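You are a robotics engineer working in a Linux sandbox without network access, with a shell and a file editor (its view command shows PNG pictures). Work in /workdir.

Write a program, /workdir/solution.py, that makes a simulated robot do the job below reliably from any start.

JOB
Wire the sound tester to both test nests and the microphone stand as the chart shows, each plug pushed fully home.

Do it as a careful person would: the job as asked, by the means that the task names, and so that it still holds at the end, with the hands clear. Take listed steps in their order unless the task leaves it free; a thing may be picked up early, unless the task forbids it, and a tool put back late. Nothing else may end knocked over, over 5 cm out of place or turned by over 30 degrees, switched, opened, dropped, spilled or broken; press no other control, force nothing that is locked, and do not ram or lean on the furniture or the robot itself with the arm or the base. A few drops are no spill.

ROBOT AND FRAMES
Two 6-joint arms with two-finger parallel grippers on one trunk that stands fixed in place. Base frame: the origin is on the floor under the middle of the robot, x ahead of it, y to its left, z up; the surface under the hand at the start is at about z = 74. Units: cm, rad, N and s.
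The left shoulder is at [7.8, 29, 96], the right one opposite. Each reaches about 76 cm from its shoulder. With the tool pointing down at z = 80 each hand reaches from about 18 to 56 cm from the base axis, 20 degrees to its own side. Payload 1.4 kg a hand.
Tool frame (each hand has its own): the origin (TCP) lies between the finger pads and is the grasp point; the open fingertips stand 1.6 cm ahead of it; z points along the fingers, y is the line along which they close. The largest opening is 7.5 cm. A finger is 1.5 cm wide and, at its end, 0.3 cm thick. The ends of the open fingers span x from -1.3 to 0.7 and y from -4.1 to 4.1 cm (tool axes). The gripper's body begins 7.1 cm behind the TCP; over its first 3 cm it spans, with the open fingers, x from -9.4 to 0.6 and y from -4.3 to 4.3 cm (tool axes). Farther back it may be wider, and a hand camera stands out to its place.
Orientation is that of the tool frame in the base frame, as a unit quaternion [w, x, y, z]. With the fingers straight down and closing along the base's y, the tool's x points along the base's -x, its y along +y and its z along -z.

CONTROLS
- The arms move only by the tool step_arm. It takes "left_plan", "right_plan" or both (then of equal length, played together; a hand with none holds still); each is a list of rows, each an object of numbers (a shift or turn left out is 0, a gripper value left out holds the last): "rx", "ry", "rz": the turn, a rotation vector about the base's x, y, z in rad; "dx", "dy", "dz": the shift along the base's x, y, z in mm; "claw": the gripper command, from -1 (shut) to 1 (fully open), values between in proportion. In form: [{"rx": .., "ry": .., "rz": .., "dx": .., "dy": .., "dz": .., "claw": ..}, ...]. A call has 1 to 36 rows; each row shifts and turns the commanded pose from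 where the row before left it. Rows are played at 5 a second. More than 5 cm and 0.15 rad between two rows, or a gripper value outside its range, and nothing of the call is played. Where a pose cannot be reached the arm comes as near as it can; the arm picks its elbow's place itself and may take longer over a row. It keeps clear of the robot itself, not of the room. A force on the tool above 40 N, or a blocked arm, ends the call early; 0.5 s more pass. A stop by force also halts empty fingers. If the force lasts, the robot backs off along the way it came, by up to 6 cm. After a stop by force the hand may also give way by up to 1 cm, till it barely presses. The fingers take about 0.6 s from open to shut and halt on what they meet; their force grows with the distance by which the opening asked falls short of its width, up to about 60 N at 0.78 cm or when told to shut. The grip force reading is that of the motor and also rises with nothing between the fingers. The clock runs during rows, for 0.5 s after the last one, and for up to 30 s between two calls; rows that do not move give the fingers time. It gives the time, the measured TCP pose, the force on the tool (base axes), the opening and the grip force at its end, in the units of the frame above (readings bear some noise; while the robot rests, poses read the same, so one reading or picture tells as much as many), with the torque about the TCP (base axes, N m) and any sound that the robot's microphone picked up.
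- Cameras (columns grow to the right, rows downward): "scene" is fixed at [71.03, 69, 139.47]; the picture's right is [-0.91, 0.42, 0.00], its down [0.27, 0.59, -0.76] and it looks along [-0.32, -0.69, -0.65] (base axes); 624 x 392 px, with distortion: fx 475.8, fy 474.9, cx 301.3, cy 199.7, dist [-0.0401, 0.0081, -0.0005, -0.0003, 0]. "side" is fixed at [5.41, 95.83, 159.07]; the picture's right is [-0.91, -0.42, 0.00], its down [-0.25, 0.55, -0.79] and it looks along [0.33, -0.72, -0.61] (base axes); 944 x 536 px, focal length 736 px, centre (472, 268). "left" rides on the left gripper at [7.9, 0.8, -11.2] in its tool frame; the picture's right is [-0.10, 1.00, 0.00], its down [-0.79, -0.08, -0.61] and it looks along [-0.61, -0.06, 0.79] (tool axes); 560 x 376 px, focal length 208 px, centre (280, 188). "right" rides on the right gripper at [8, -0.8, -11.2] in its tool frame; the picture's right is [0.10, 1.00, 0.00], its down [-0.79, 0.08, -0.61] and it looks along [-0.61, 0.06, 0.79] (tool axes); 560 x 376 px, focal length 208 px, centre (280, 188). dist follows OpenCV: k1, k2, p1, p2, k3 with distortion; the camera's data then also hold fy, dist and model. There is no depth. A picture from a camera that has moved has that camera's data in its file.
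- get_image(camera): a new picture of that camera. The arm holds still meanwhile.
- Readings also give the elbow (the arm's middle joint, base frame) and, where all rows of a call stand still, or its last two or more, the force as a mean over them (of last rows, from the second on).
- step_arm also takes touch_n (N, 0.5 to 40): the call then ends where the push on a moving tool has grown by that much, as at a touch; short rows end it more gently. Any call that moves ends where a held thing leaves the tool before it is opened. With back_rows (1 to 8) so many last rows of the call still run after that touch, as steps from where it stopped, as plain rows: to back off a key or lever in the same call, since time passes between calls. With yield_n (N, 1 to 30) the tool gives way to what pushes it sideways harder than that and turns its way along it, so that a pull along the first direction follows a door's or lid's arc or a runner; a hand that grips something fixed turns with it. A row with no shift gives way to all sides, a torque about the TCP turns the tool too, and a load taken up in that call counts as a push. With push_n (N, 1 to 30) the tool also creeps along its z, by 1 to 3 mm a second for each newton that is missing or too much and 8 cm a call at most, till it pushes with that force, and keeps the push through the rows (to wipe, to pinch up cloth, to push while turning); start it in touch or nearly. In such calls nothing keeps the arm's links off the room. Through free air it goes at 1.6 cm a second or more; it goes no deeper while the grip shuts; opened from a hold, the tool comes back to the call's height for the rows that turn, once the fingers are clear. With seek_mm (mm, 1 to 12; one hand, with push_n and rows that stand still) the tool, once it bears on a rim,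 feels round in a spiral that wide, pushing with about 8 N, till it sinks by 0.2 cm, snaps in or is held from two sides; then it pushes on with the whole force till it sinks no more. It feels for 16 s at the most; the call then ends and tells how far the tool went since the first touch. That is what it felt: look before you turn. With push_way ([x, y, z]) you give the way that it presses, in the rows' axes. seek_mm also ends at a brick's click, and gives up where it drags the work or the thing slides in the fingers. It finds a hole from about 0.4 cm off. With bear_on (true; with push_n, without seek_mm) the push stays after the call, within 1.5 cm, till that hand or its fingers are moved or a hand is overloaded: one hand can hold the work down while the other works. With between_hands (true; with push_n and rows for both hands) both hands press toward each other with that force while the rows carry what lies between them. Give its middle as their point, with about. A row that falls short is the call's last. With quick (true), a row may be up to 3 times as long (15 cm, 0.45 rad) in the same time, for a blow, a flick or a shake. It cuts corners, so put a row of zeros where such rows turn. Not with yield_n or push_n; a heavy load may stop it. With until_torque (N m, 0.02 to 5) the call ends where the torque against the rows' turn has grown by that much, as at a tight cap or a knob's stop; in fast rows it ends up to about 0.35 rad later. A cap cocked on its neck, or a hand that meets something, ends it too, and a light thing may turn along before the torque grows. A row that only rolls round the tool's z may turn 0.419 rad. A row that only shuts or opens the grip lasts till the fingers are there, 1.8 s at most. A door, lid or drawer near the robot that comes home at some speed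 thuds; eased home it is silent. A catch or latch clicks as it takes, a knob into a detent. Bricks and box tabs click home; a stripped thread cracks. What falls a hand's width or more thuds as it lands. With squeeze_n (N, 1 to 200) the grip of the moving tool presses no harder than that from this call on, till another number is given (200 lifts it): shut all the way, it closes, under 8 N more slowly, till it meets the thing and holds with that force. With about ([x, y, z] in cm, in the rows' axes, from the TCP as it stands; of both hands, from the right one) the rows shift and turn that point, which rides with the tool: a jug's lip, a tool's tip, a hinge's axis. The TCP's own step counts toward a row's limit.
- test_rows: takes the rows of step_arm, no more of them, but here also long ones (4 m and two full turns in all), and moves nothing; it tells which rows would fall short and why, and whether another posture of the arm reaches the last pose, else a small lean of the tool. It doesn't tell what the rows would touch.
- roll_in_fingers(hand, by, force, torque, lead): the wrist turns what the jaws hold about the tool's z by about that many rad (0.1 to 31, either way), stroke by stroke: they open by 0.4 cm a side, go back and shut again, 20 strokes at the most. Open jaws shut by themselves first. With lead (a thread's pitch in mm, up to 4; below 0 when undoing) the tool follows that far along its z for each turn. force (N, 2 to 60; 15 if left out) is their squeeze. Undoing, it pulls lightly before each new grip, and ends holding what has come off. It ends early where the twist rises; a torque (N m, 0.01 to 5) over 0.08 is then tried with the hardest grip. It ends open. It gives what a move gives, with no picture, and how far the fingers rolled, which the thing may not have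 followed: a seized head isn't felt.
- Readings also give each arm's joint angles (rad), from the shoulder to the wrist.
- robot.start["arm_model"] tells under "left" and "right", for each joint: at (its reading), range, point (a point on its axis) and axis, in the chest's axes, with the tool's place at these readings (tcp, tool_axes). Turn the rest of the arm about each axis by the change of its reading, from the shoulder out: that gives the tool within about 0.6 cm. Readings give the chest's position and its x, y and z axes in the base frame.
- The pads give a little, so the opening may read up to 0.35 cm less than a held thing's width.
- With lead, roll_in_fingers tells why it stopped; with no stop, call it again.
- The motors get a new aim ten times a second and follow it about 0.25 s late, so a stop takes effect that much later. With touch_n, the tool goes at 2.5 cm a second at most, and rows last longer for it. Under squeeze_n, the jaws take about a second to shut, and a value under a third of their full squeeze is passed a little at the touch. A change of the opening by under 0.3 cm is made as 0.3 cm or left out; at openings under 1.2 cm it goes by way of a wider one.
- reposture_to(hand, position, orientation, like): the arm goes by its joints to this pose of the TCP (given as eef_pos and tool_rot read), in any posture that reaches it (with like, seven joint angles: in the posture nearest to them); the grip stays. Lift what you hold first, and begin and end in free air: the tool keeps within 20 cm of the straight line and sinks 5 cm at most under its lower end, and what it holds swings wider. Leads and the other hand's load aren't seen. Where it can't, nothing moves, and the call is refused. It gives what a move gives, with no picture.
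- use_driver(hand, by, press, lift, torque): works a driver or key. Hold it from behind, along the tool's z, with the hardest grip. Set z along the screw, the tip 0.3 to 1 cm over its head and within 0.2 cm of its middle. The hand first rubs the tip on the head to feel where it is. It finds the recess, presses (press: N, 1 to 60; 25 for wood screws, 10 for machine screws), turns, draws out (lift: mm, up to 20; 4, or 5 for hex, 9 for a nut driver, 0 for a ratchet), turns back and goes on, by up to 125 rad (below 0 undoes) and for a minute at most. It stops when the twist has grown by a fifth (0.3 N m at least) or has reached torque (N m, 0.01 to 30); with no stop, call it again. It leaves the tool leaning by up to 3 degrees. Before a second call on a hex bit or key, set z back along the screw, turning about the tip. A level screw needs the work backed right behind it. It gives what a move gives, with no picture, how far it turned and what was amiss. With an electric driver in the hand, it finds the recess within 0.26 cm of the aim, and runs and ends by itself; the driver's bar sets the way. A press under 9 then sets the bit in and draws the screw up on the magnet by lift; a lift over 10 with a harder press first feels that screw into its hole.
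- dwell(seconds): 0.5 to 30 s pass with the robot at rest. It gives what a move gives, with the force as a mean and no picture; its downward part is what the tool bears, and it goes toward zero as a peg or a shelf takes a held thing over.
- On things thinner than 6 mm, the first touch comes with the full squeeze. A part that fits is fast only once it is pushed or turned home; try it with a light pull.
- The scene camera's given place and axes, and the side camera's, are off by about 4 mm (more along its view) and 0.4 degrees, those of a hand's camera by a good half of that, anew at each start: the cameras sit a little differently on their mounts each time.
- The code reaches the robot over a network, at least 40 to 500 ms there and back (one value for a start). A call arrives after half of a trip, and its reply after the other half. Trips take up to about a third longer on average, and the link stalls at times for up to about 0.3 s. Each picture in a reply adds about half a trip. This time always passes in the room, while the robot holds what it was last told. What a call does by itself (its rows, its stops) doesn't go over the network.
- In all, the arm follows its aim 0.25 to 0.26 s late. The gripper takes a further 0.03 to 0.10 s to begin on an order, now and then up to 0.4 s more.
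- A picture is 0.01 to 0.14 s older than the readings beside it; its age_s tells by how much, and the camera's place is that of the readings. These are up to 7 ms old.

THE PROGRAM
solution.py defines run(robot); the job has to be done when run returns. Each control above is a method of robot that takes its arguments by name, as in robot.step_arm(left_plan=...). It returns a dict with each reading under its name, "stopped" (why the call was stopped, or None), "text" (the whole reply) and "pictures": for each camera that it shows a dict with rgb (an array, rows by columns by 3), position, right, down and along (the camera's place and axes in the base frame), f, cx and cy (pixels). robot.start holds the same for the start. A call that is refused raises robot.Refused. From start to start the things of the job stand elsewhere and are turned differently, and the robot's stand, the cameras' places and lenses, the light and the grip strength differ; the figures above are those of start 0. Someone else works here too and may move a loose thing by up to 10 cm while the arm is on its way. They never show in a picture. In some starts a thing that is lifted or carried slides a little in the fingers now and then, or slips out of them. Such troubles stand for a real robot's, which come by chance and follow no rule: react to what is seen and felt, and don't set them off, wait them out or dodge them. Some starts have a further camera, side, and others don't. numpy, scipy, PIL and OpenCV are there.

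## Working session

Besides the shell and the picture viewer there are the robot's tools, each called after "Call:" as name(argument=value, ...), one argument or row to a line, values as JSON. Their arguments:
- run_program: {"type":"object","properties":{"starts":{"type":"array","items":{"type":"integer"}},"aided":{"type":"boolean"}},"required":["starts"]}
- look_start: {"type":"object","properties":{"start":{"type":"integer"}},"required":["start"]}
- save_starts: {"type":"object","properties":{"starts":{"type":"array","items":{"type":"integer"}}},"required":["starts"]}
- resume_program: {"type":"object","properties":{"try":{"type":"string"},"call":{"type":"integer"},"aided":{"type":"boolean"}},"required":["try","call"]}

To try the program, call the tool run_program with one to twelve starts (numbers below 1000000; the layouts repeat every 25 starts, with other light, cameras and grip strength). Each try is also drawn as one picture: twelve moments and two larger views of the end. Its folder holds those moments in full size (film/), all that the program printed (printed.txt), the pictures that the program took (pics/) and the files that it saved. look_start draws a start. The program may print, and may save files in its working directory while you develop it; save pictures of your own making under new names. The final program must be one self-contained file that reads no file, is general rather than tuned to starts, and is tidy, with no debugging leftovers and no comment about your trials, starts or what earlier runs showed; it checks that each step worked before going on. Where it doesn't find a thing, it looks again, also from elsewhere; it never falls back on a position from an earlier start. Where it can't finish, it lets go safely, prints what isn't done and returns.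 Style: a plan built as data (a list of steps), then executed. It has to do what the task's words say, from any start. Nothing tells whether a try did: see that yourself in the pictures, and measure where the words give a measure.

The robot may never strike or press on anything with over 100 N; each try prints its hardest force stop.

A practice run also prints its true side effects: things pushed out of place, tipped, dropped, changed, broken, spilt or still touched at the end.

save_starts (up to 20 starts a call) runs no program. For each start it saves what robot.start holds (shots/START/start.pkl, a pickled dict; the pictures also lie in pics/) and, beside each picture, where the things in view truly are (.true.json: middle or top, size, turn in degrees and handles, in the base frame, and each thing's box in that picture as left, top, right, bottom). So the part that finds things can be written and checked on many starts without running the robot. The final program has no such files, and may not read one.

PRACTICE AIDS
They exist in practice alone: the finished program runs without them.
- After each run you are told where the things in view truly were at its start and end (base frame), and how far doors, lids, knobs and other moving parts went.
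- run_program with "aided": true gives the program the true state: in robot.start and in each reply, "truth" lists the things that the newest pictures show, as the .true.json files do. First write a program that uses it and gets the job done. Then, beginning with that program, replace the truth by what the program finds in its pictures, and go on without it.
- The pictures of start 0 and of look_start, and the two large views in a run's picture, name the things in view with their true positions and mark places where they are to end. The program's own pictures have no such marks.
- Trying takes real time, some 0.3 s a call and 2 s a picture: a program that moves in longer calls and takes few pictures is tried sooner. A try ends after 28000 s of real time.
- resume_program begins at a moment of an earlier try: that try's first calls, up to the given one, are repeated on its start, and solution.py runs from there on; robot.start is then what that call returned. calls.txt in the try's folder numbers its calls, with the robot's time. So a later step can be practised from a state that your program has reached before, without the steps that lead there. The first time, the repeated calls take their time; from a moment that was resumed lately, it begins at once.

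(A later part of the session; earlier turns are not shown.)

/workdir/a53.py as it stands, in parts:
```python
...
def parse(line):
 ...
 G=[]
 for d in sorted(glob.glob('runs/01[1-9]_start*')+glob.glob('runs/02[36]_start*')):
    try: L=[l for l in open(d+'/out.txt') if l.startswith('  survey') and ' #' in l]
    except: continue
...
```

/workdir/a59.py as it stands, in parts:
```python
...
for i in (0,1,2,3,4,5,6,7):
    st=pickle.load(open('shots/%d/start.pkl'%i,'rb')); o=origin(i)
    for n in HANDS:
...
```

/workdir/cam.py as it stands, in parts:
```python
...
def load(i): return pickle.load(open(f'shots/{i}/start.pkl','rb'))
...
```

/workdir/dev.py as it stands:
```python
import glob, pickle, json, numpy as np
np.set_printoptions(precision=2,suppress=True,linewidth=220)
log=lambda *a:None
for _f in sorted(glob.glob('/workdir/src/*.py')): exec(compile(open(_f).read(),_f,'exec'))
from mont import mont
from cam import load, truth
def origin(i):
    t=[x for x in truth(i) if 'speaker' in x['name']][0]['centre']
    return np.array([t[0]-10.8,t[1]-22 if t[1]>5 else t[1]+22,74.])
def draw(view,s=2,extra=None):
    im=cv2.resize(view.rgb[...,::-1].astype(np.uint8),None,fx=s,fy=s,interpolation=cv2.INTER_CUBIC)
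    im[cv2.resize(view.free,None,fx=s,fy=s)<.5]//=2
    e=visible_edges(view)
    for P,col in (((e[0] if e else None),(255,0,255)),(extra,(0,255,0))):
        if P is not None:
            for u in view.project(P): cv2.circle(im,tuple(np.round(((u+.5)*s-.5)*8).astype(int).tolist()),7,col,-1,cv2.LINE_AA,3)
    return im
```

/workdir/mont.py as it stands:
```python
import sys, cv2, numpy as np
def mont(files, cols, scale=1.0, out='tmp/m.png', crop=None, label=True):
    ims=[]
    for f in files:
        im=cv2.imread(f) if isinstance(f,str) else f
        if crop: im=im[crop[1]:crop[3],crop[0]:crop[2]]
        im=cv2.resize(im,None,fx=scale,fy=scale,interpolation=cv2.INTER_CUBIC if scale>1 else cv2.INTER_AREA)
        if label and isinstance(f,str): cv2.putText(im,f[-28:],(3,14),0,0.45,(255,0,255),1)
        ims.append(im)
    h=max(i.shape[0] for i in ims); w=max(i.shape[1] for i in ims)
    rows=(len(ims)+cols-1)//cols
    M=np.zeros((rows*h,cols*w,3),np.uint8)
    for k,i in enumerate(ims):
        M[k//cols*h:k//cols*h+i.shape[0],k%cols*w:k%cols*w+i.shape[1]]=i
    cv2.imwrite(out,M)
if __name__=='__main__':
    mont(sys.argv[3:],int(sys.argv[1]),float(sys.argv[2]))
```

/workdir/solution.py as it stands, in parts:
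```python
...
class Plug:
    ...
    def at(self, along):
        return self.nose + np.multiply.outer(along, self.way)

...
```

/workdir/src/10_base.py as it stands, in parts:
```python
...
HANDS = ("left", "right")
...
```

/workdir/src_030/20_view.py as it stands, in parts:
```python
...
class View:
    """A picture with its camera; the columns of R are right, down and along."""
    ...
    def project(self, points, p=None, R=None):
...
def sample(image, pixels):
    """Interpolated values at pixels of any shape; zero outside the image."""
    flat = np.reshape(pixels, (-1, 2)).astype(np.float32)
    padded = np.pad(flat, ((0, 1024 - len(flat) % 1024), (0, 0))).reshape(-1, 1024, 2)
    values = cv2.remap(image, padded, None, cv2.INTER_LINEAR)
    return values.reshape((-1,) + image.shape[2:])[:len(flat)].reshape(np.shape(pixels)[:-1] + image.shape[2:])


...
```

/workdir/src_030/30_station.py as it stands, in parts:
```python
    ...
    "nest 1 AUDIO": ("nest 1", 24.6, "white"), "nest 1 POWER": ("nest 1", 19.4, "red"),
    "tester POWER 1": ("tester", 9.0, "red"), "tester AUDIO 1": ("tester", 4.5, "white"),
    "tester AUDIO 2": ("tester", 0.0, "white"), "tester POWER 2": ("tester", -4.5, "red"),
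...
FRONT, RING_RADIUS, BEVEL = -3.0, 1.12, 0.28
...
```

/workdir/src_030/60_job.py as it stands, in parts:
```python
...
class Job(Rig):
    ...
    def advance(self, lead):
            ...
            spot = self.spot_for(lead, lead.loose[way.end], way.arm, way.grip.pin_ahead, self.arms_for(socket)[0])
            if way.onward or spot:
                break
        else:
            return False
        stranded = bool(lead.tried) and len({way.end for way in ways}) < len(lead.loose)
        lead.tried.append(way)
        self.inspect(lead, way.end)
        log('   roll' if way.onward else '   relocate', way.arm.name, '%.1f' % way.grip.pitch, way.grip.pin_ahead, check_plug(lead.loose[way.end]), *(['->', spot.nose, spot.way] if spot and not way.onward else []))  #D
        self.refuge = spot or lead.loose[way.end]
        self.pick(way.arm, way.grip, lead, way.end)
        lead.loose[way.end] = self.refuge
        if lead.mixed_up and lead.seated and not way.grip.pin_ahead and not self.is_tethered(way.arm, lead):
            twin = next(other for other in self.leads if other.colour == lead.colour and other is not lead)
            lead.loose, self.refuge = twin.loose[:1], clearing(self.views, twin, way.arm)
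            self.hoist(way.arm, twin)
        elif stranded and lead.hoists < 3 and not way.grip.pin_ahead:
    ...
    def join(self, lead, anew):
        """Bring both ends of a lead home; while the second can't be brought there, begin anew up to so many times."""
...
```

View /workdir/runs/030_start406/film.png

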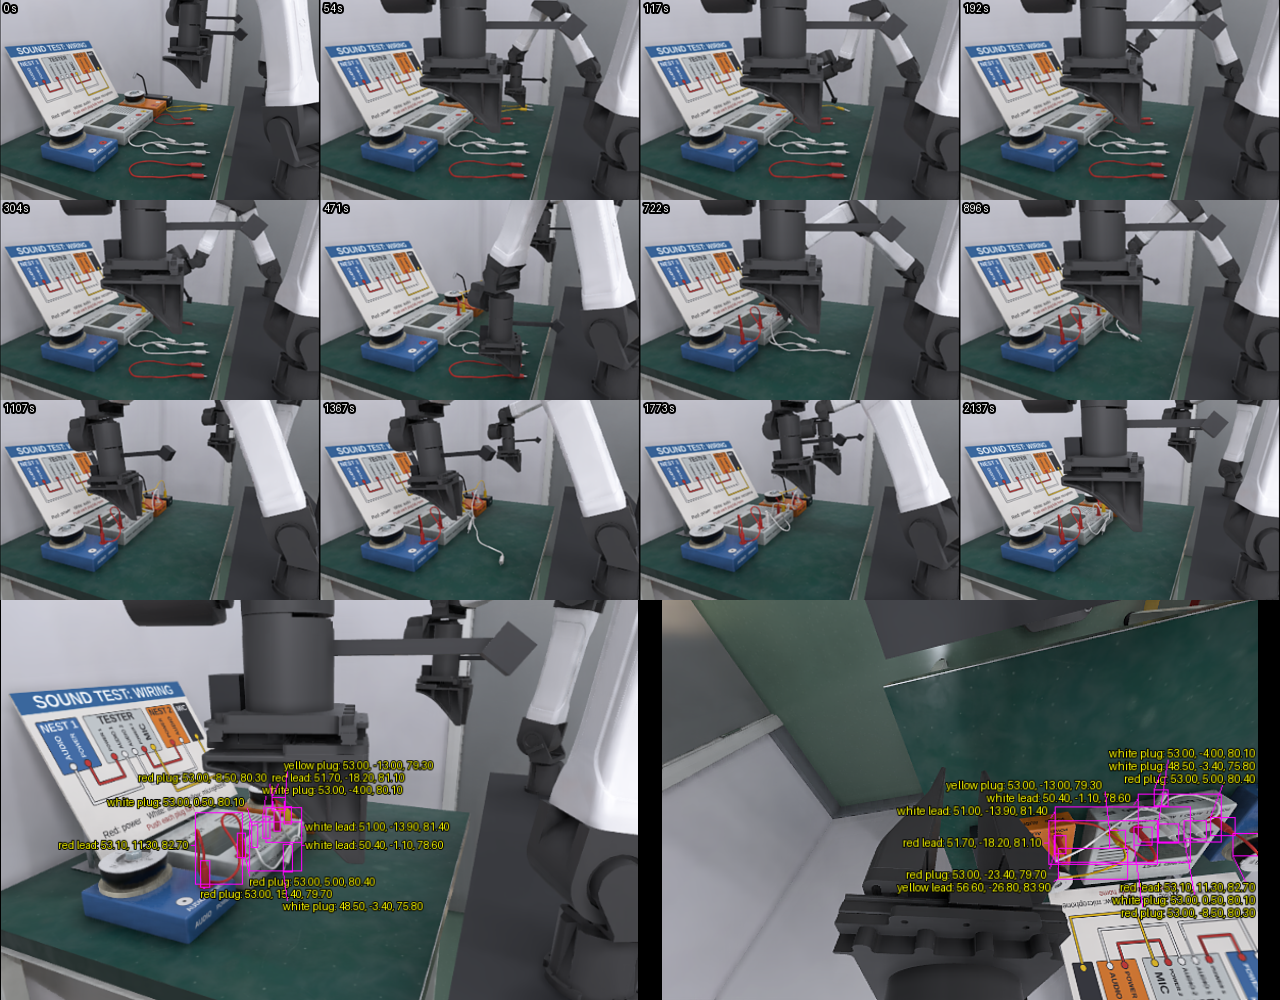

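```bash
cd /workdir; ls runs/030_start406 ; ls runs/030_start406/pics | wc -l; head -5 runs/030_start406/calls.txt | cut -c1-300; grep -n "reposture" runs/030_start406/calls.txt | cut -c1-200; cat v.py cl.py
```

```text
calls.txt
film
film.png
pics
printed.txt
solution.py
536
1 9.2 s step_arm
2 12.4 s step_arm
3 12.8 s get_image
4 13.3 s get_image
5 17.1 s step_arm
587:587 1152.6 s reposture_to
596:596 1174.2 s reposture_to
597:597 1175.3 s reposture_to
617:617 1223.0 s reposture_to
626:626 1244.8 s reposture_to
627:627 1245.9 s reposture_to
660:660 1317.7 s reposture_to
669:669 1339.2 s reposture_to
670:670 1340.3 s reposture_to
774:774 1549.4 s reposture_to
783:783 1571.3 s reposture_to
784:784 1572.4 s reposture_to
912:912 1841.9 s reposture_to
921:921 1863.3 s reposture_to
922:922 1864.3 s reposture_to
"view pictures: v.py cols scale [cx0,y0,x1,y1] run:start:n[,n..] ...   (picture at or before call n; suffix + for the first after)"
import sys,glob,os
from mont import *
def pics(d):
    F=sorted((int(os.path.basename(f).split('_')[0]),f) for f in glob.glob(d+'/pics/*.png')); F=[f for k,f in F if k]
    N=[int(l.split()[0]) for l in open(d+'/calls.txt') if 'get_image' in l]
    return list(zip(N,F))
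if __name__=='__main__':
  fs=[]; a=sys.argv[3:]; crop=None
  if a[0].startswith('c'): crop=tuple(map(int,a[0][1:].split(','))); a=a[1:]
  for x in a:
    run,st,ns=x.split(':'); P=pics(sorted(glob.glob('runs/*%s_start%s'%(run,st)))[-1])
    for n in ns.split(','):
        k,f=[p for p in P if p[0]>int(n[:-1])][0] if n[-1]=='+' else [p for p in P if p[0]<=int(n)][-1]
        im=cv2.imread(f)
        if crop: im=im[crop[1]:crop[3],crop[0]:crop[2]].copy()
        cv2.putText(im,'%s:%d %s'%(st,k,f.split('_')[-1][0]),(3,13),0,.45,(255,0,255),1); fs.append(im)
  mont(fs,int(sys.argv[1]),float(sys.argv[2]))
"cl.py run start from to: calls"
import pickle,numpy as np,sys
np.set_printoptions(precision=2,suppress=True,linewidth=200)
C=pickle.load(open('runs/%s_start%s/calls.pkl'%tuple(sys.argv[1:3]),'rb'))
for n,k,kw,r in C[int(sys.argv[3])-1:int(sys.argv[4])]:
    if k=='step_arm':
        a='left' if 'left_plan' in kw else 'right'
        rows=kw[a+'_plan']; s=np.array([[x.get(c,0) for c in ('dx','dy','dz')] for x in rows]).sum(0)/10
        print(n,a[0],len(rows),s.round(1),np.round(r[a+'_eef_pos'],1),np.round(r[a+'_force']),np.array(r[a+'_joint angles'])[[0,1,3,4,5,6]],r[a+'_opening'])
    elif k!='get_image': print(n,k)
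```

```bash
cd /workdir && python3 v.py 3 0.9 030:406:430,450,480,500,515,530,550,570,580,586,600,610 && cp tmp/m.png tmp/m1.png && python3 v.py 3 0.9 030:406:630,655,675,700,720,740,760,773,790,830,870,911 && cp tmp/m.png tmp/m2.png
```

```text
(no output)
```

View /workdir/tmp/m1.png

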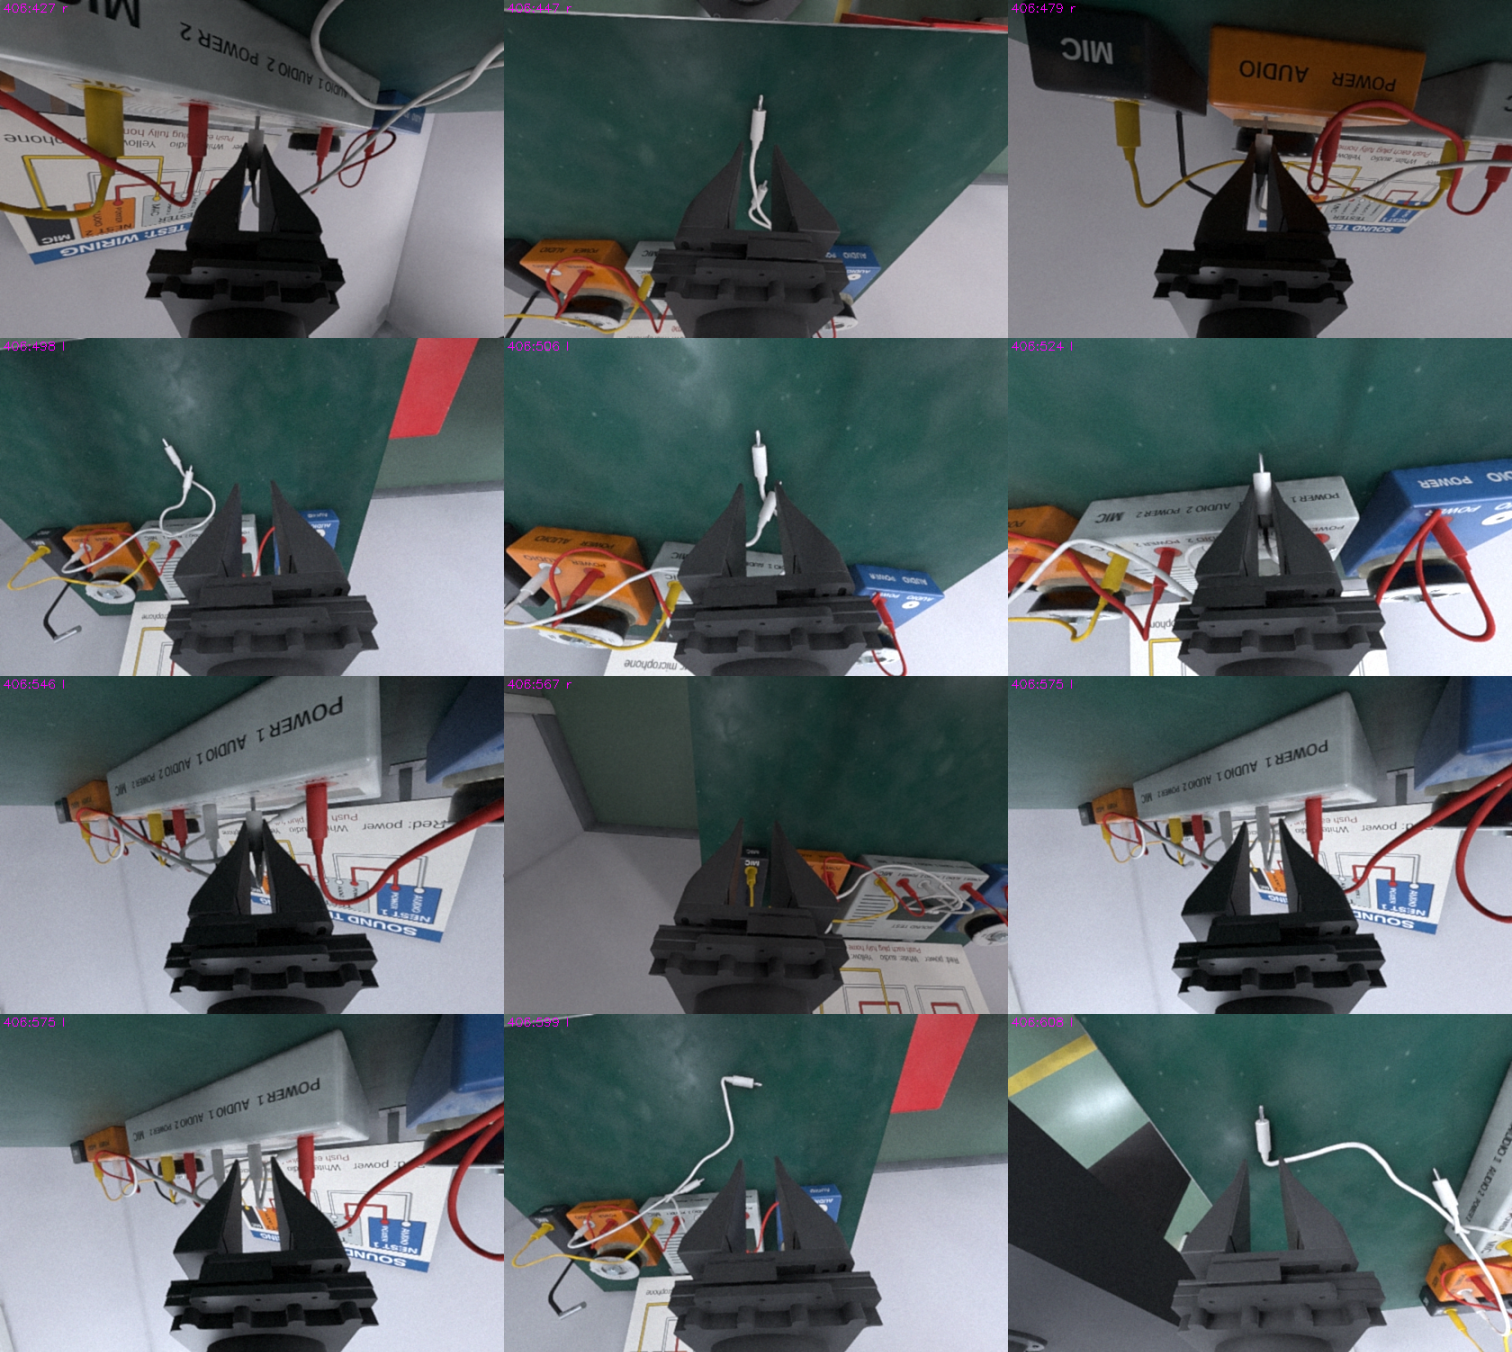

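View /workdir/tmp/m2.png

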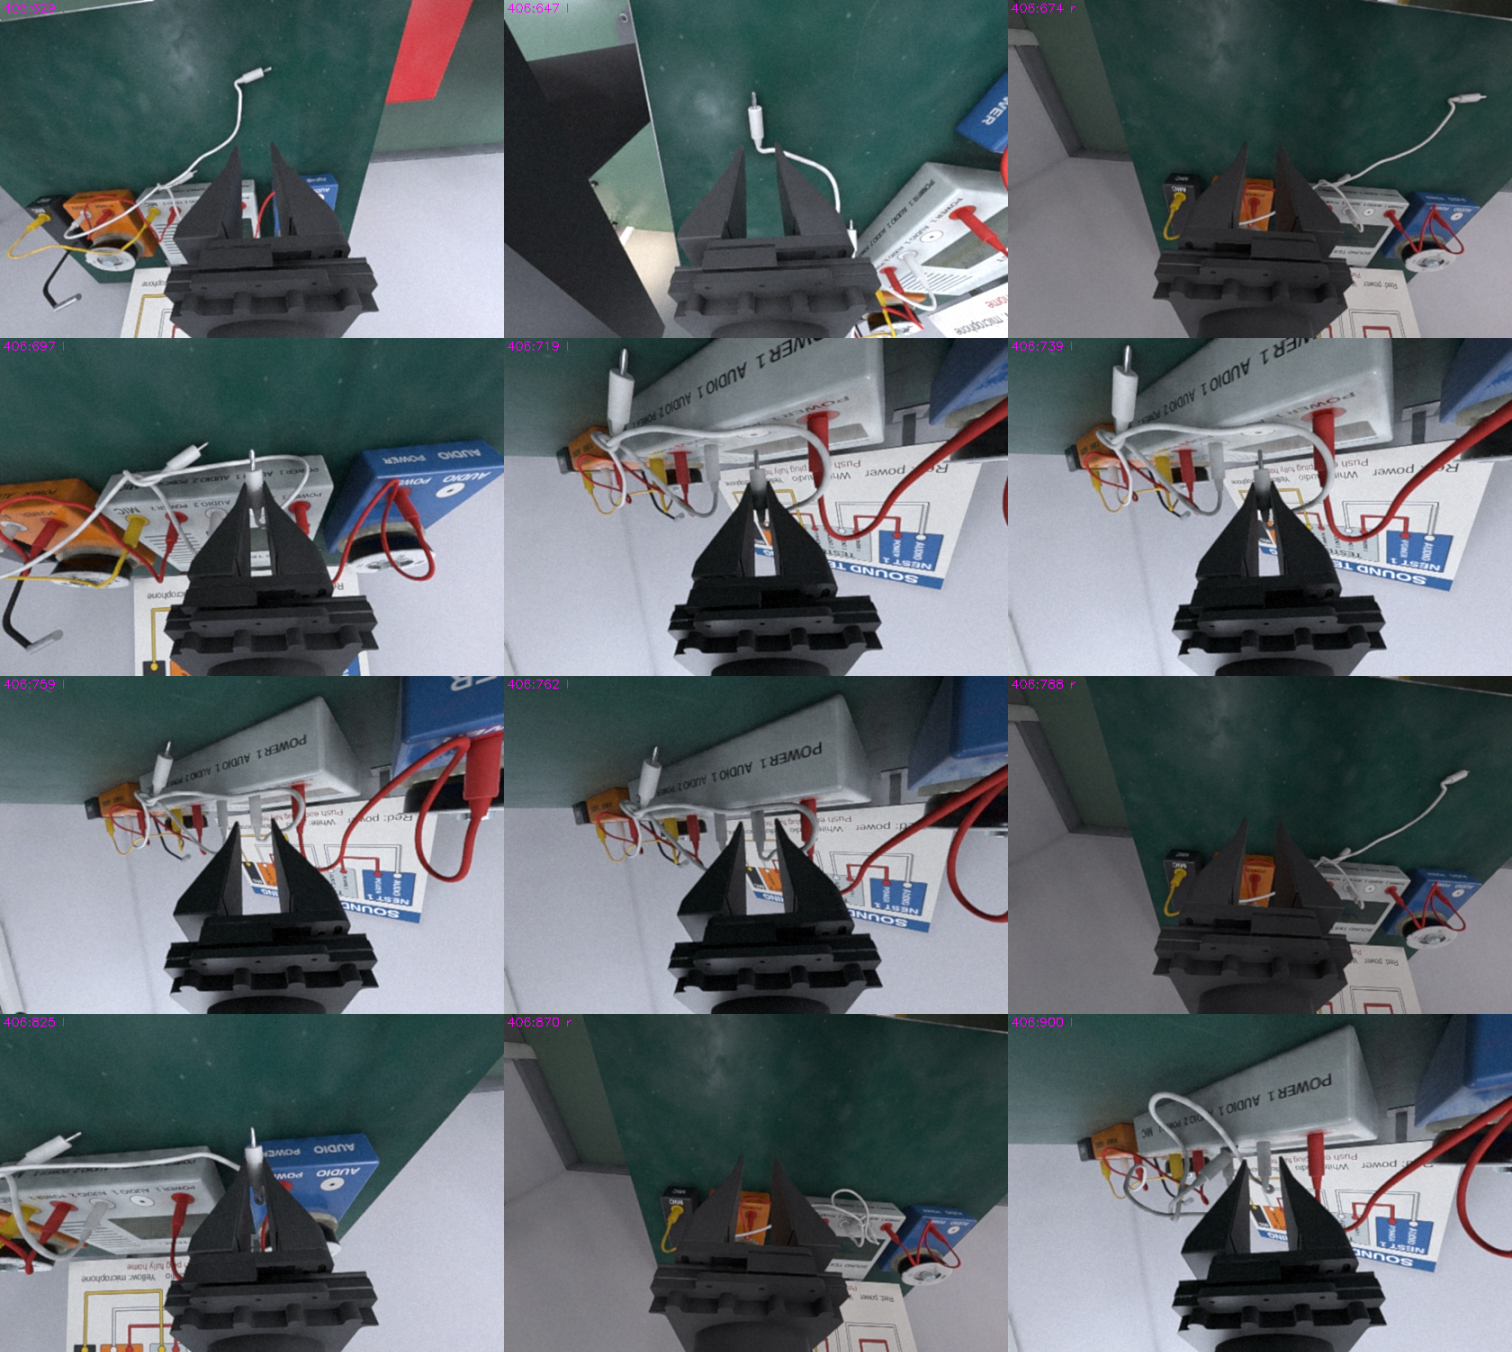

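```bash
cd /workdir && python3 v.py 3 2.6 c130,150,330,300 030:406:498,599,629 && cp tmp/m.png tmp/m1.png && python3 v.py 3 2.6 c60,0,260,220 030:406:697,719,762 && cp tmp/m.png tmp/m2.png; sed -n 1,70p exp/dbg.py | cut -c1-220
```

```text
import pickle, time
np.set_printoptions(precision=2,suppress=True,linewidth=220)
LOG=open('out.txt','w')
def log(*a): print(*a,file=LOG,flush=True)
SPY=None
def things(r):
    t=r.get('truth',[]); return t['things'] if isinstance(t,dict) else t
class Spy:
    def __init__(s,robot):
        s.r=robot; s.start=robot.start; s.Refused=robot.Refused; s.n=0; s.truth=things(robot.start); s.time=0; s.last=robot.start; s.keep=[]; s.calls=[]; s.misses=[]; s.margins=[]
        sp=[x for x in s.truth if 'speaker' in x['name']]
        s.o=np.array([sp[0]['centre'][0]-10.8,sp[0]['centre'][1]-22 if sp[0]['centre'][1]>5 else sp[0]['centre'][1]+22,74.]) if sp else None
    def __getattr__(s,k):
        def f(**kw):
            r=getattr(s.r,k)(**kw); s.n+=1
            if r.get('stopped'): log('STOP',s.n,r['stopped'][:110])
            s.calls.append((s.n,k,kw,{a:b for a,b in r.items() if a not in ('pictures','truth','text')}))
            if s.n%20==0: pickle.dump(s.calls,open('calls.pkl','wb'))
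            for l in r['text'].split('\n'):
                if 'stops so far' in l: continue
                if not l.startswith(('left','right','chest','time')) and k!='get_image': log('     TEXT',s.n,l[:200])
                elif 'heard' in l: log('     TEXT',s.n,k,l[:200])
            if k=='get_image': s.truth=things(r); s.pic=s.n
            else: s.last=r; s.time=r['time']
            return r
        return f
def spy(robot):
    global SPY
    SPY=Spy(robot); look=Rig.look
    def spied(self,arm,loaded=False):
        v=SPY.view=look(self,arm,loaded); SPY.keep.append(dict(n=SPY.n,arm=arm.name,p=v.p,R=v.R,q=v.quality,opening=arm.opening,mount=arm.mount,pose=arm.pose,truth=SPY.truth,o=SPY.o,errors=arm.errors,joints=arm.q))
        if len(SPY.keep)%10==0: pickle.dump(SPY.keep,open('keep.pkl','wb'))
        return v
    Rig.look=spied
    return SPY
def true_near(colour,point):
    T=[dict(x,c=np.array(x['centre'])-SPY.o) for x in SPY.truth if x['name']==colour+' plug'] if SPY.o is not None else []
    return min(T,key=lambda x:np.linalg.norm(x['c']-point),default=None)
def centre(p): return p.at((PIN_LENGTH[p.colour]-4)/2)
def check_plug(p):
    yaw=np.degrees(np.arctan2(-p.way[1],-p.way[0])); t=true_near(p.colour,centre(p))
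    s='#%d %s(%.1f,%.1f,%d)%.2f'%(SPY.pic,p.colour[0],*p.nose[:2],yaw,p.score)
    if t: s+=' err %s %d tilt %d'%(centre(p)-t['c'],(yaw-t['yaw']-90+90)%180-90,t['tilt'])+' est %.1f'%(90-np.degrees(p.dip))
    return s
def check_leads(job):
    return '#%d '%SPY.pic+' | '.join(l.colour[0]+' '+' '.join('-' if p is None else '(%.0f,%.0f,%d)%.1f'%(*p.nose[:2],np.degrees(np.arctan2(-p.way[1],-p.way[0])),p.score) for p in l.loose) for l in job.leads if l.loose)
def check_held(ins,view):
    p,R=ins.arm.pose_in(view); est=ins.held.moved(p,R); t=true_near(est.colour,centre(est))
    s='#%d sh %.2f e%.0f op %.2f rd %s F %s rot %s'%(SPY.pic,ins.shift,ins.corners[-1].max(),ins.arm.opening,ins.offset(),(ins.axes@SPY.last[ins.arm.name+'_force']).round(),(ins.axes@np.degrees(turn_between(ins.R,R))).ro
    if t: s+=' | true-est %s tilt %d'%(ins.axes@(t['c']-centre(est)),t['tilt'])
    return s
def in_hand(job,arm,held,name,edge=None,gap=0):
    v=SPY.view; p,R=arm.pose_in(v); t=true_near(held.colour,centre(held.moved(p,R))); true=held
    if t:
        flat=unit(np.cross(UP,R[:,1])); flat*=np.sign(flat@R[:,0]); a=np.radians(t['tilt'])
        way=R.T@(np.sin(a)*flat-np.cos(a)*UP)
        if name=='after': way=held.way
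        way=unit(way*[1,0,1]); c=R.T@(t['c']-p); c[1]=0
        true=Plug(held.colour,c-way*(PIN_LENGTH[held.colour]-4)/2,way)
    log('     %s #%d q%.2f %s beta %.1f (%.1f) mid %s (%s) op %.2f'%(name,SPY.pic,v.quality,held.colour[0],-np.degrees(true.dip),-np.degrees(held.dip),true.middle[::2],held.middle[::2],arm.opening),*(['edge',(R.T@(edge-p
def finish(job):
    pickle.dump(SPY.misses,open('misses.pkl','wb'))
    pickle.dump(SPY.calls,open('calls.pkl','wb'))
    pickle.dump(SPY.keep,open('keep.pkl','wb')); job.picture('scene')
    log('END t=%.0f'%SPY.time,[(l.sockets,len(l.seated)) for l in job.leads if l.loose])
    if SPY.o is not None: log(*['%s%s t%d'%(x['name'][0],np.array(x['centre'])-SPY.o,x['tilt']) for x in SPY.truth if 'plug' in x['name']])
```

View /workdir/tmp/m1.png

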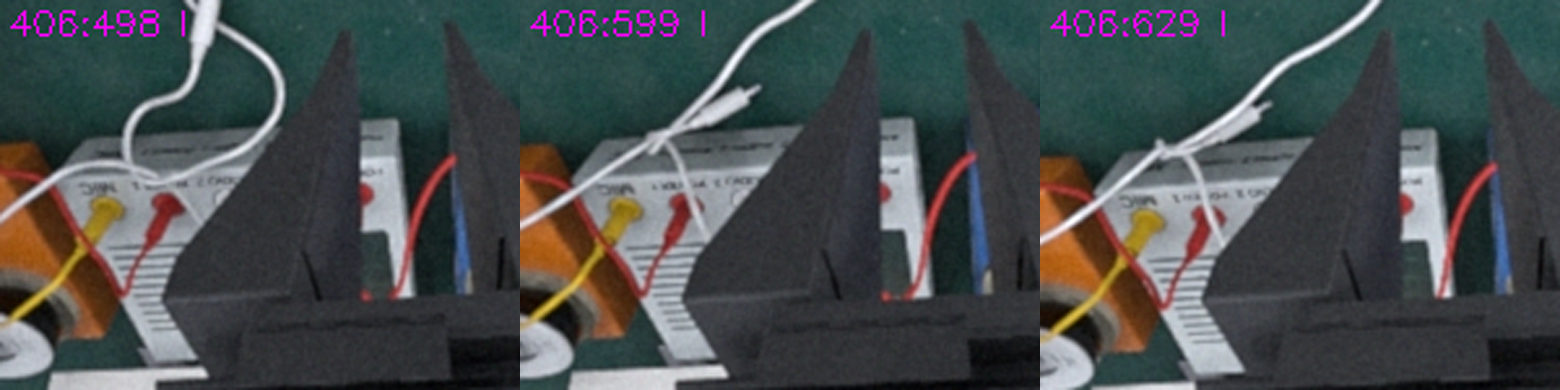

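View /workdir/tmp/m2.png

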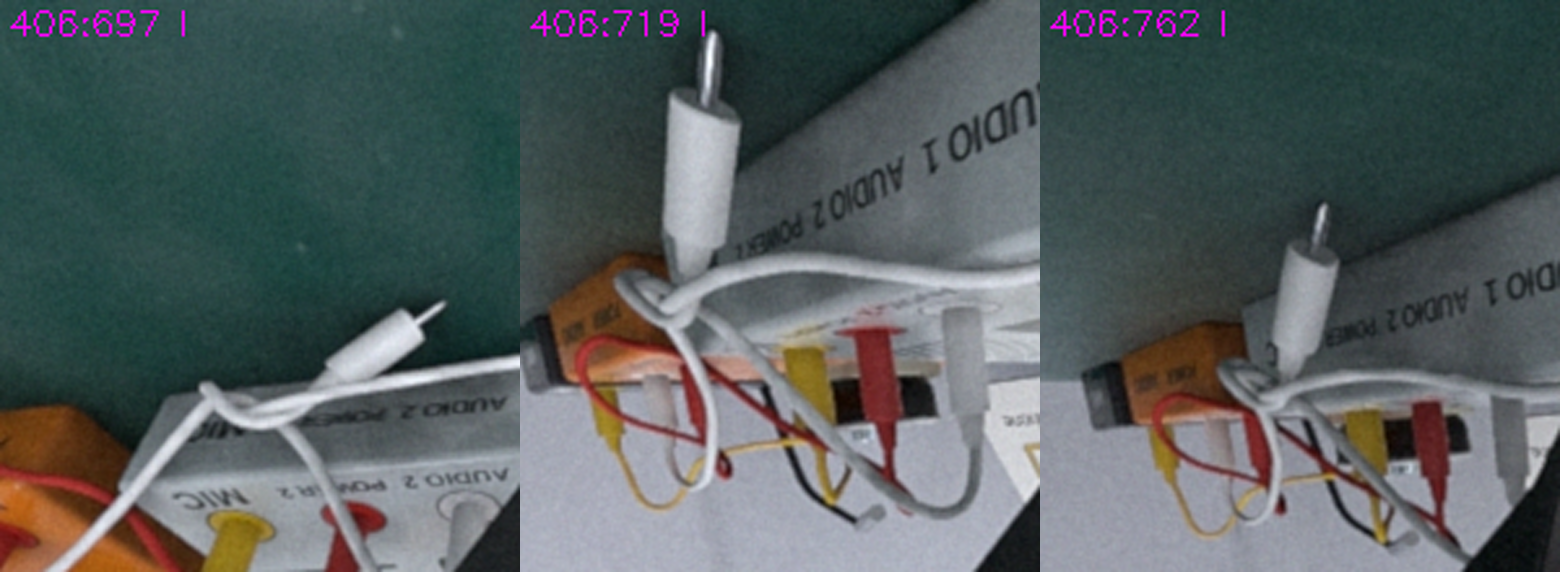

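```bash
cd /workdir && grep get_image runs/030_start406/calls.txt | awk '$1>365 && $1<500 {printf "%s ", $1}'; python3 v.py 3 0.9 030:406:375,385,395,405,415,438+,441+,444+,460 
```

```text
367 369 371 373 375 377 381 385 387 390 394 396 398 400 404 408 410 413 417 419 421 423 427 439 441 444 447 455 463 470 472 474 476 479 483 486 498 
```

View /workdir/tmp/m.png

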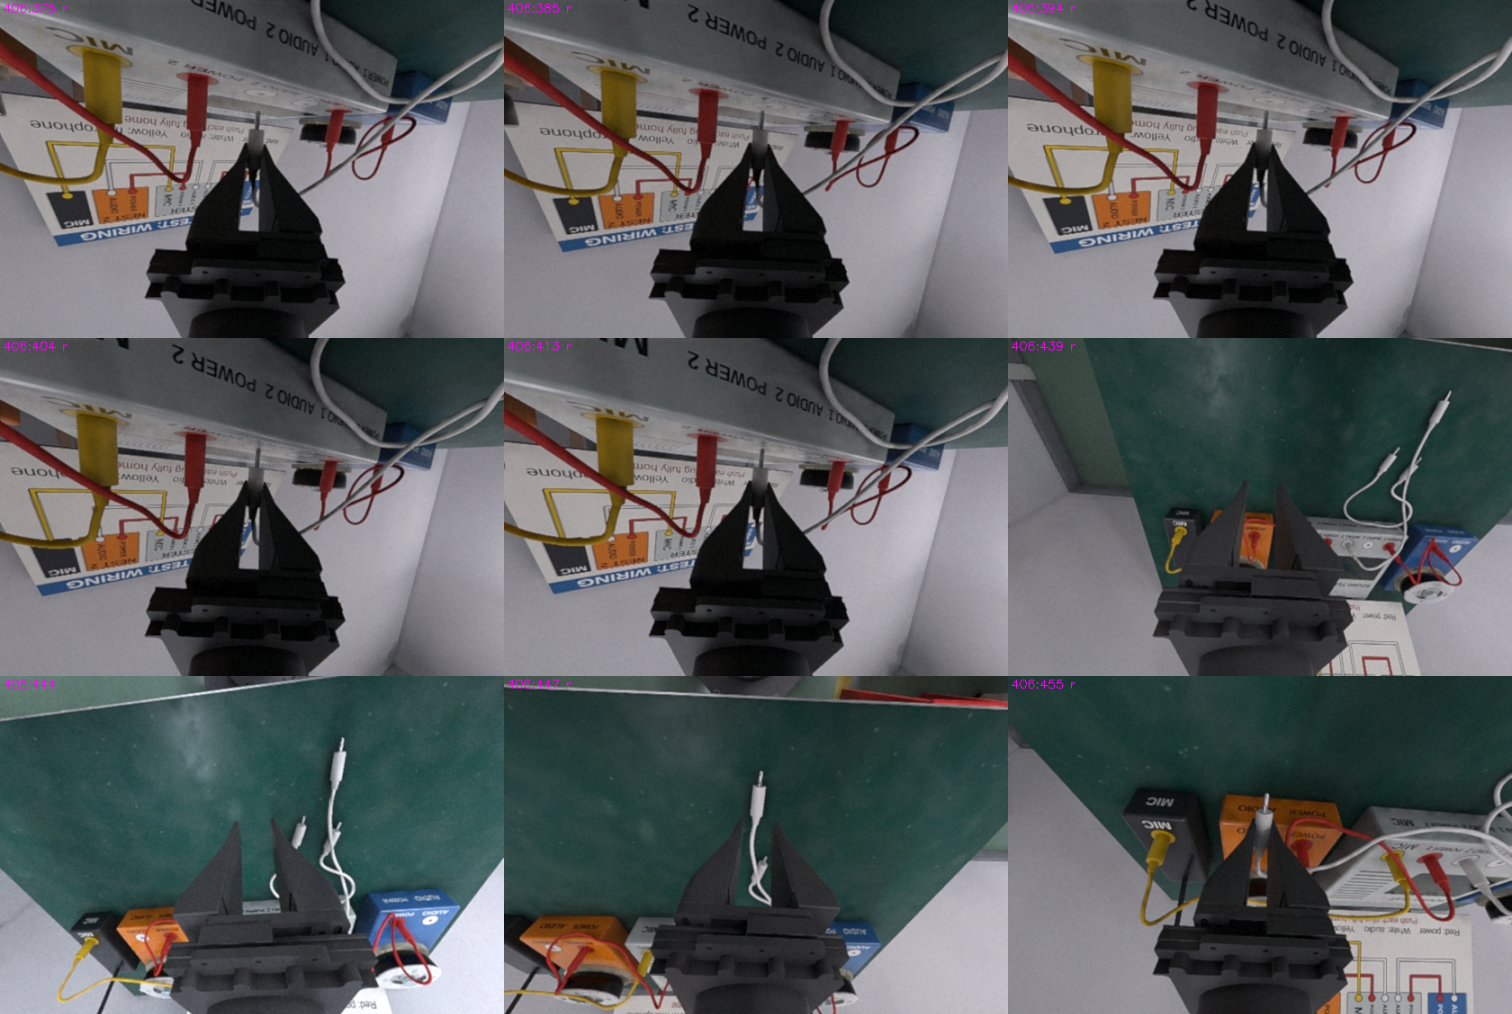

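```bash
cd /workdir && cat > a60.py <<'E'
"unhandled leads dragged between surveys"
from a53 import *
N=0
for d in sorted(glob.glob('runs/01[5-9]_start*')+glob.glob('runs/02[36]_start*')):
    try: T=open(d+'/out.txt').read().split('\n')
    except: continue
    if T[0].startswith("['"): continue
    N+=1; prev=None; ev=''; out=[]
    for l in T:
        if l.startswith('== '): ev=l.split(' t=')[0][3:]
        if 'SETBACK' in l: ev+='!'
        if l.startswith('   relocate'): ev+=' rel'
        if l.startswith('  survey') and ' #' in l:
            try: cur=parse(l)
            except: continue
            if prev:
                for k in range(1,min(len(cur),len(prev))+1):
                    (c,A),(c2,B)=prev[-k],cur[-k]
                    if k<len(prev) and len(A)==len(B)==2 and all(A) and all(B):
                        mv=[np.linalg.norm(a.middle-b.middle) for a,b in zip(A,B)]
                        rigid=abs(np.linalg.norm(A[0].middle-A[1].middle)-np.linalg.norm(B[0].middle-B[1].middle))<1 and abs(mv[0]-mv[1])<1.2
                        if max(mv)>2.5: out.append('%s>%s%d #%s %.0f/%.0f%s'%(ev.replace('tester ','T').replace('nest ','N').replace('AUDIO','A').replace('POWER','P').replace(' ',''),c[0],k,l.split(' #')[1].split()[0],*mv,'R'*rigid))
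            prev=cur; ev=''
    seq=' '.join(l.split(' t=')[0][3:].replace('tester AUDIO ','T').replace('nest ','N').replace(' AUDIO','')[:6] for l in T if l.startswith('== ') and 'AUDIO' in l)
    if out: print(d[5:].replace('_start',':'),'L%d'%(int(d.split('start')[1])%25),'; '.join(out[:4]),'||',seq)
print(N)
E
python3 a60.py | cut -c1-200
```

```text
Traceback (most recent call last):
  File "/workdir/a60.py", line 22, in <module>
    if max(mv)>2.5: out.append('%s>%s%d #%s %.0f/%.0f%s'%(ev.replace('tester ','T').replace('nest ','N').replace('AUDIO','A').replace('POWER','P').replace(' ',''),c[0],k,l.split(' #')[1].split()[0],*mv,'R'*rigid))
                                                                                                                                                                                                          ~~~^~~~~~
TypeError: can't multiply sequence by non-int of type 'numpy.bool'
```

```bash
cd /workdir && sed -i "s/'R'\*rigid/'R'*int(rigid)/" a60.py && python3 a60.py | cut -c1-170; cat > a61.py <<'E'
from dev import *
ims=[]
for i in range(25):
    st=pickle.load(open('shots/%d/start.pkl'%i,'rb')); o=origin(i)
    best=None
    for n in st['pictures']:
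        v=View(st['pictures'][n])
        if n in HANDS: continue
        g=np.stack(np.broadcast_arrays(np.arange(2,-32,-.2)[:,None],np.arange(34,-42,-.2)[None],.3),-1)+o
        im=sample(v.rgb,v.project(g))[...,::-1].astype(np.uint8); s=(im[...,1].astype(int)-im[...,2]>12).mean()*v.K[0,0]**.3
        if best is None or s>best[0]: best=(s,im.copy())
    cv2.putText(best[1],str(i),(3,165),0,.6,(255,0,255),2); ims.append(best[1])
mont(ims,5,1)
E
python3 a61.py
```

```text
015:13 L13 TA2>w2 #343 0/3 || T2 T2 N2 T1 N1 N2 unplug T2 T2 N2
015:15 L15 TA2>w2 #257 6/5; N2A>w2 #343 10/11 || T2 N2 T1 N1
015:24 L24 N2P!>w3 #204 0/4 || T2 N2 N2 T2 T1 N1
016:38 L13 TA2>w1 #468 0/3; N2A>w1 #518 14/9 || T2 T2 N2 T1 N1 N1 N1 N1 N1 N1 N1 N1 N1 N1 N1 N1 N1 N1 N1 N1 N1 N1 N1 N1 N1 N1 N1 N1 N1 N1 N1 N1 N1 N1 N1 N1 N1 N1 N1 N1 N1
016:40 L15 TA2>w1 #399 2/3; N2A>w1 #458 14/13 || T2 N2 T1 N1
016:46 L21 TA1!>w1 #821 8/12; TA1!>w1 #860 5/0; TA1!>w1 #900 1/12; TA1!>w1 #939 3/7 || T2 T2 T2 T2 T2 T2 T2 T2 T1 T1 T1 T1 T1 T1 T1 N1 T2 T2 T2 T2 T2 T2 T2 T2 T2 T2 T2 T2
016:49 L24 TP2>w2 #165 0/3 || T2 N2 N2 T1 N1
017:38 L13 TA2>w1 #757 0/3; N2Arel>w1 #797 3/4; N2A!>w1 #875 18/22 || T2 T2 T2 T2 N2 N2 N2 T1 N1 N2 unplug T2 N1 unplug N1 T1 T2 T2 T2 N2 unplug T2 N2 N2 N2 N2 N2 N2 N2 N
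017:55 L5 TA2>w1 #509 15/12; N2A>w1 #562 3/1 || T2 N2 T1 N1
017:56 L6 N2A>w1 #811 1/11 || T2 N2 T1 N1
019:105 L5 TA2>w1 #359 11/12R || T2 N2 T1 N1
019:109 L9 N2A>w1 #466 14/3 || T2 T2 N2 T1 N1
019:112 L12 standMIC>r4 #96 2/7; TMIC>r4 #184 10/8; N2A>w1 #765 9/10 || T2 N2 N2 T1 N1
019:113 L13 N2A>w1 #624 17/12 || T2 T2 N2 T1 N1 N1 unplug N1 T1 T1 N1
023:206 L6 N2A>w1 #443 12/1 || T2 N2 T1 N1
023:212 L12 TMIC>r4 #130 17/22; N2A>w1 #598 15/4 || T2 N2 N2 T1 N1
023:213 L13 TA2>w1 #484 4/4R; N2A>w1 #550 4/7 || T2 N2 T1 N1 N1 N1
023:214 L14 TP2>w2 #326 4/2 || T2 N2 T1 N1
026:305 L5 TA2>w1 #438 16/16; N2A>w1 #525 4/1 || T2 N2 T1 N1
026:309 L9 N2A>w1 #436 14/3 || T2 T2 N2 T1 N1
026:315 L15 TA2>w1 #439 5/3; N2A>w1 #489 10/12 || T2 N2 T1 N1
026:318 L18 TP2>w2 #470 5/9 || T2 N2 T1 N1
026:320 L20 N2P>w2 #402 12/0 || T2 N2 T1 T1 T1 N1
68
```

View /workdir/tmp/m.png

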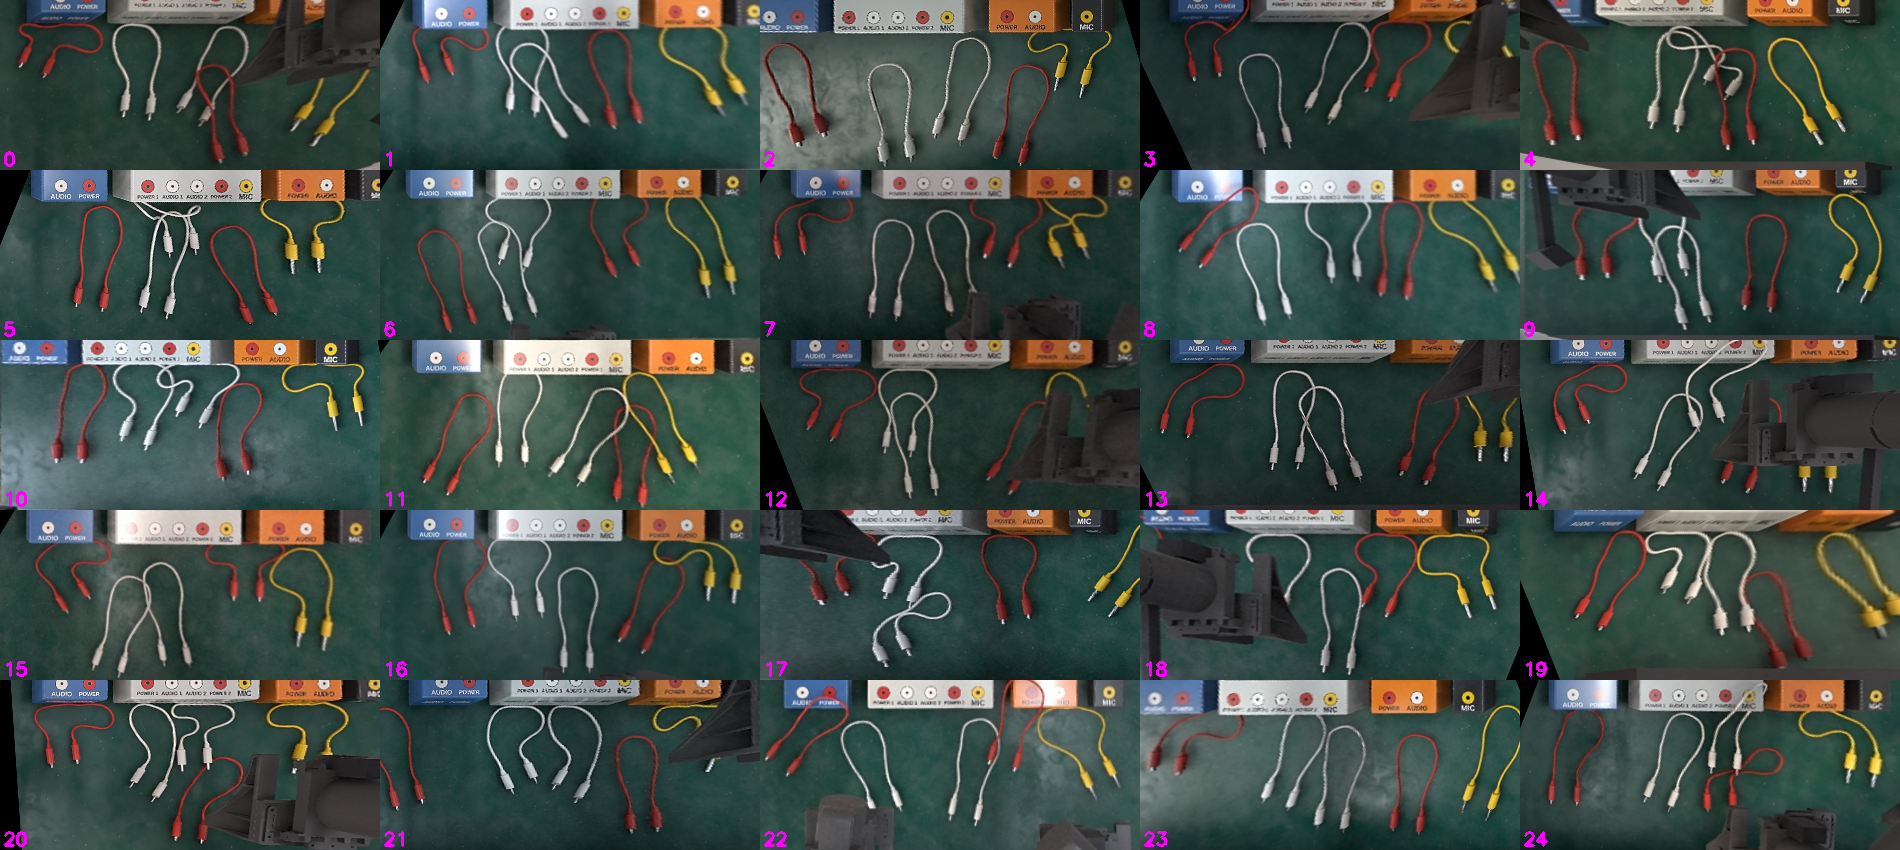

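```bash
cd /workdir && grep -n -A4 "^def line_gap" src/*.py; grep -n "line_gap" src/*.py; cat > a62.py <<'E'
from a53 import *
R={}
for d in sorted(glob.glob('runs/01[1-9]_start*')+glob.glob('runs/02[36]_start*')):
    try: T=open(d+'/out.txt').read().split('\n')
    except: continue
    if T[0].startswith("['"): continue
    i=[k for k,l in enumerate(T) if l.startswith('== ') and 'AUDIO' in l]
    if not i: continue
    l=[l for l in T[:i[0]] if l.startswith('  survey')][-1]
    try: A,B=[P for c,P in parse(l) if c=='white']
    except: continue
    if not all(A+B): continue
    def run(P):
        q=np.concatenate([p.at(np.arange(0,-16,-.5)) for p in P]); return q[q[:,0]<FRONT,:2]
    R.setdefault(int(d.split('start')[1])%25,[]).append(round(float(np.linalg.norm(run(A)[:,None]-run(B),axis=2).min()),1))
for k in sorted(R): print(k,'X' if k in (5,6,9,12,13,15) else 'x' if k in (1,4,10,14) else ' ',R[k])
E
python3 a62.py
```

```text
src/35_plugs.py:166:def line_gap(a, b):
src/35_plugs.py-167-    """Least distance between two sets of points."""
src/35_plugs.py-168-    return np.linalg.norm(a[:, None] - b[None], axis=2).min()
src/35_plugs.py-169-
src/35_plugs.py-170-
src/35_plugs.py:166:def line_gap(a, b):
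src/35_plugs.py:198:        if guess.score > 0.35 and all(line_gap(guess.body, plug.body) > 0.8 for plug in plugs):
src/35_plugs.py:201:            if plug.score > 0.35 and all(line_gap(plug.body, other.body) > 0.8 for other in plugs):
src/37_leads.py:105:        if all(line_gap(plug.body, other.body) > 0.9 for other in kept):
0   [5.8, 5.8, 5.8, 5.9]
1 x [0.2, 0.2, 0.2, 0.2, 0.1]
2   [5.7, 5.7, 5.7, 5.7]
3   [5.3, 5.2, 5.3, 5.3]
4 x [4.9, 4.9, 4.7]
5 X [1.3, 1.9, 1.9, 1.3]
6 X [0.7, 0.9]
7   [5.9, 6.0, 6.0, 5.9]
8   [10.3, 9.4]
9 X [1.8, 1.8, 1.7]
10 x [3.4, 3.1, 3.2, 3.4]
11   [6.3, 6.3, 6.3, 6.3, 6.3, 6.3]
12 X [1.1, 1.2, 1.2, 1.1]
13 X [1.1, 1.1, 0.9, 1.1, 0.9, 1.1]
14 x [0.1, 0.2, 1.1, 0.1, 0.8]
15 X [2.4, 2.4, 2.7, 2.4]
16   [4.0, 4.0, 4.0]
17   [1.2, 1.7, 1.7]
18   [8.4, 7.2, 3.4]
19   [0.3, 0.4, 0.4]
20   [0.1, 0.1, 0.4]
21   [5.4, 5.4, 5.4, 5.4, 5.4]
22   [10.0, 10.0]
23   [4.3, 4.3, 4.3, 2.0]
24   [4.1, 4.4]
```

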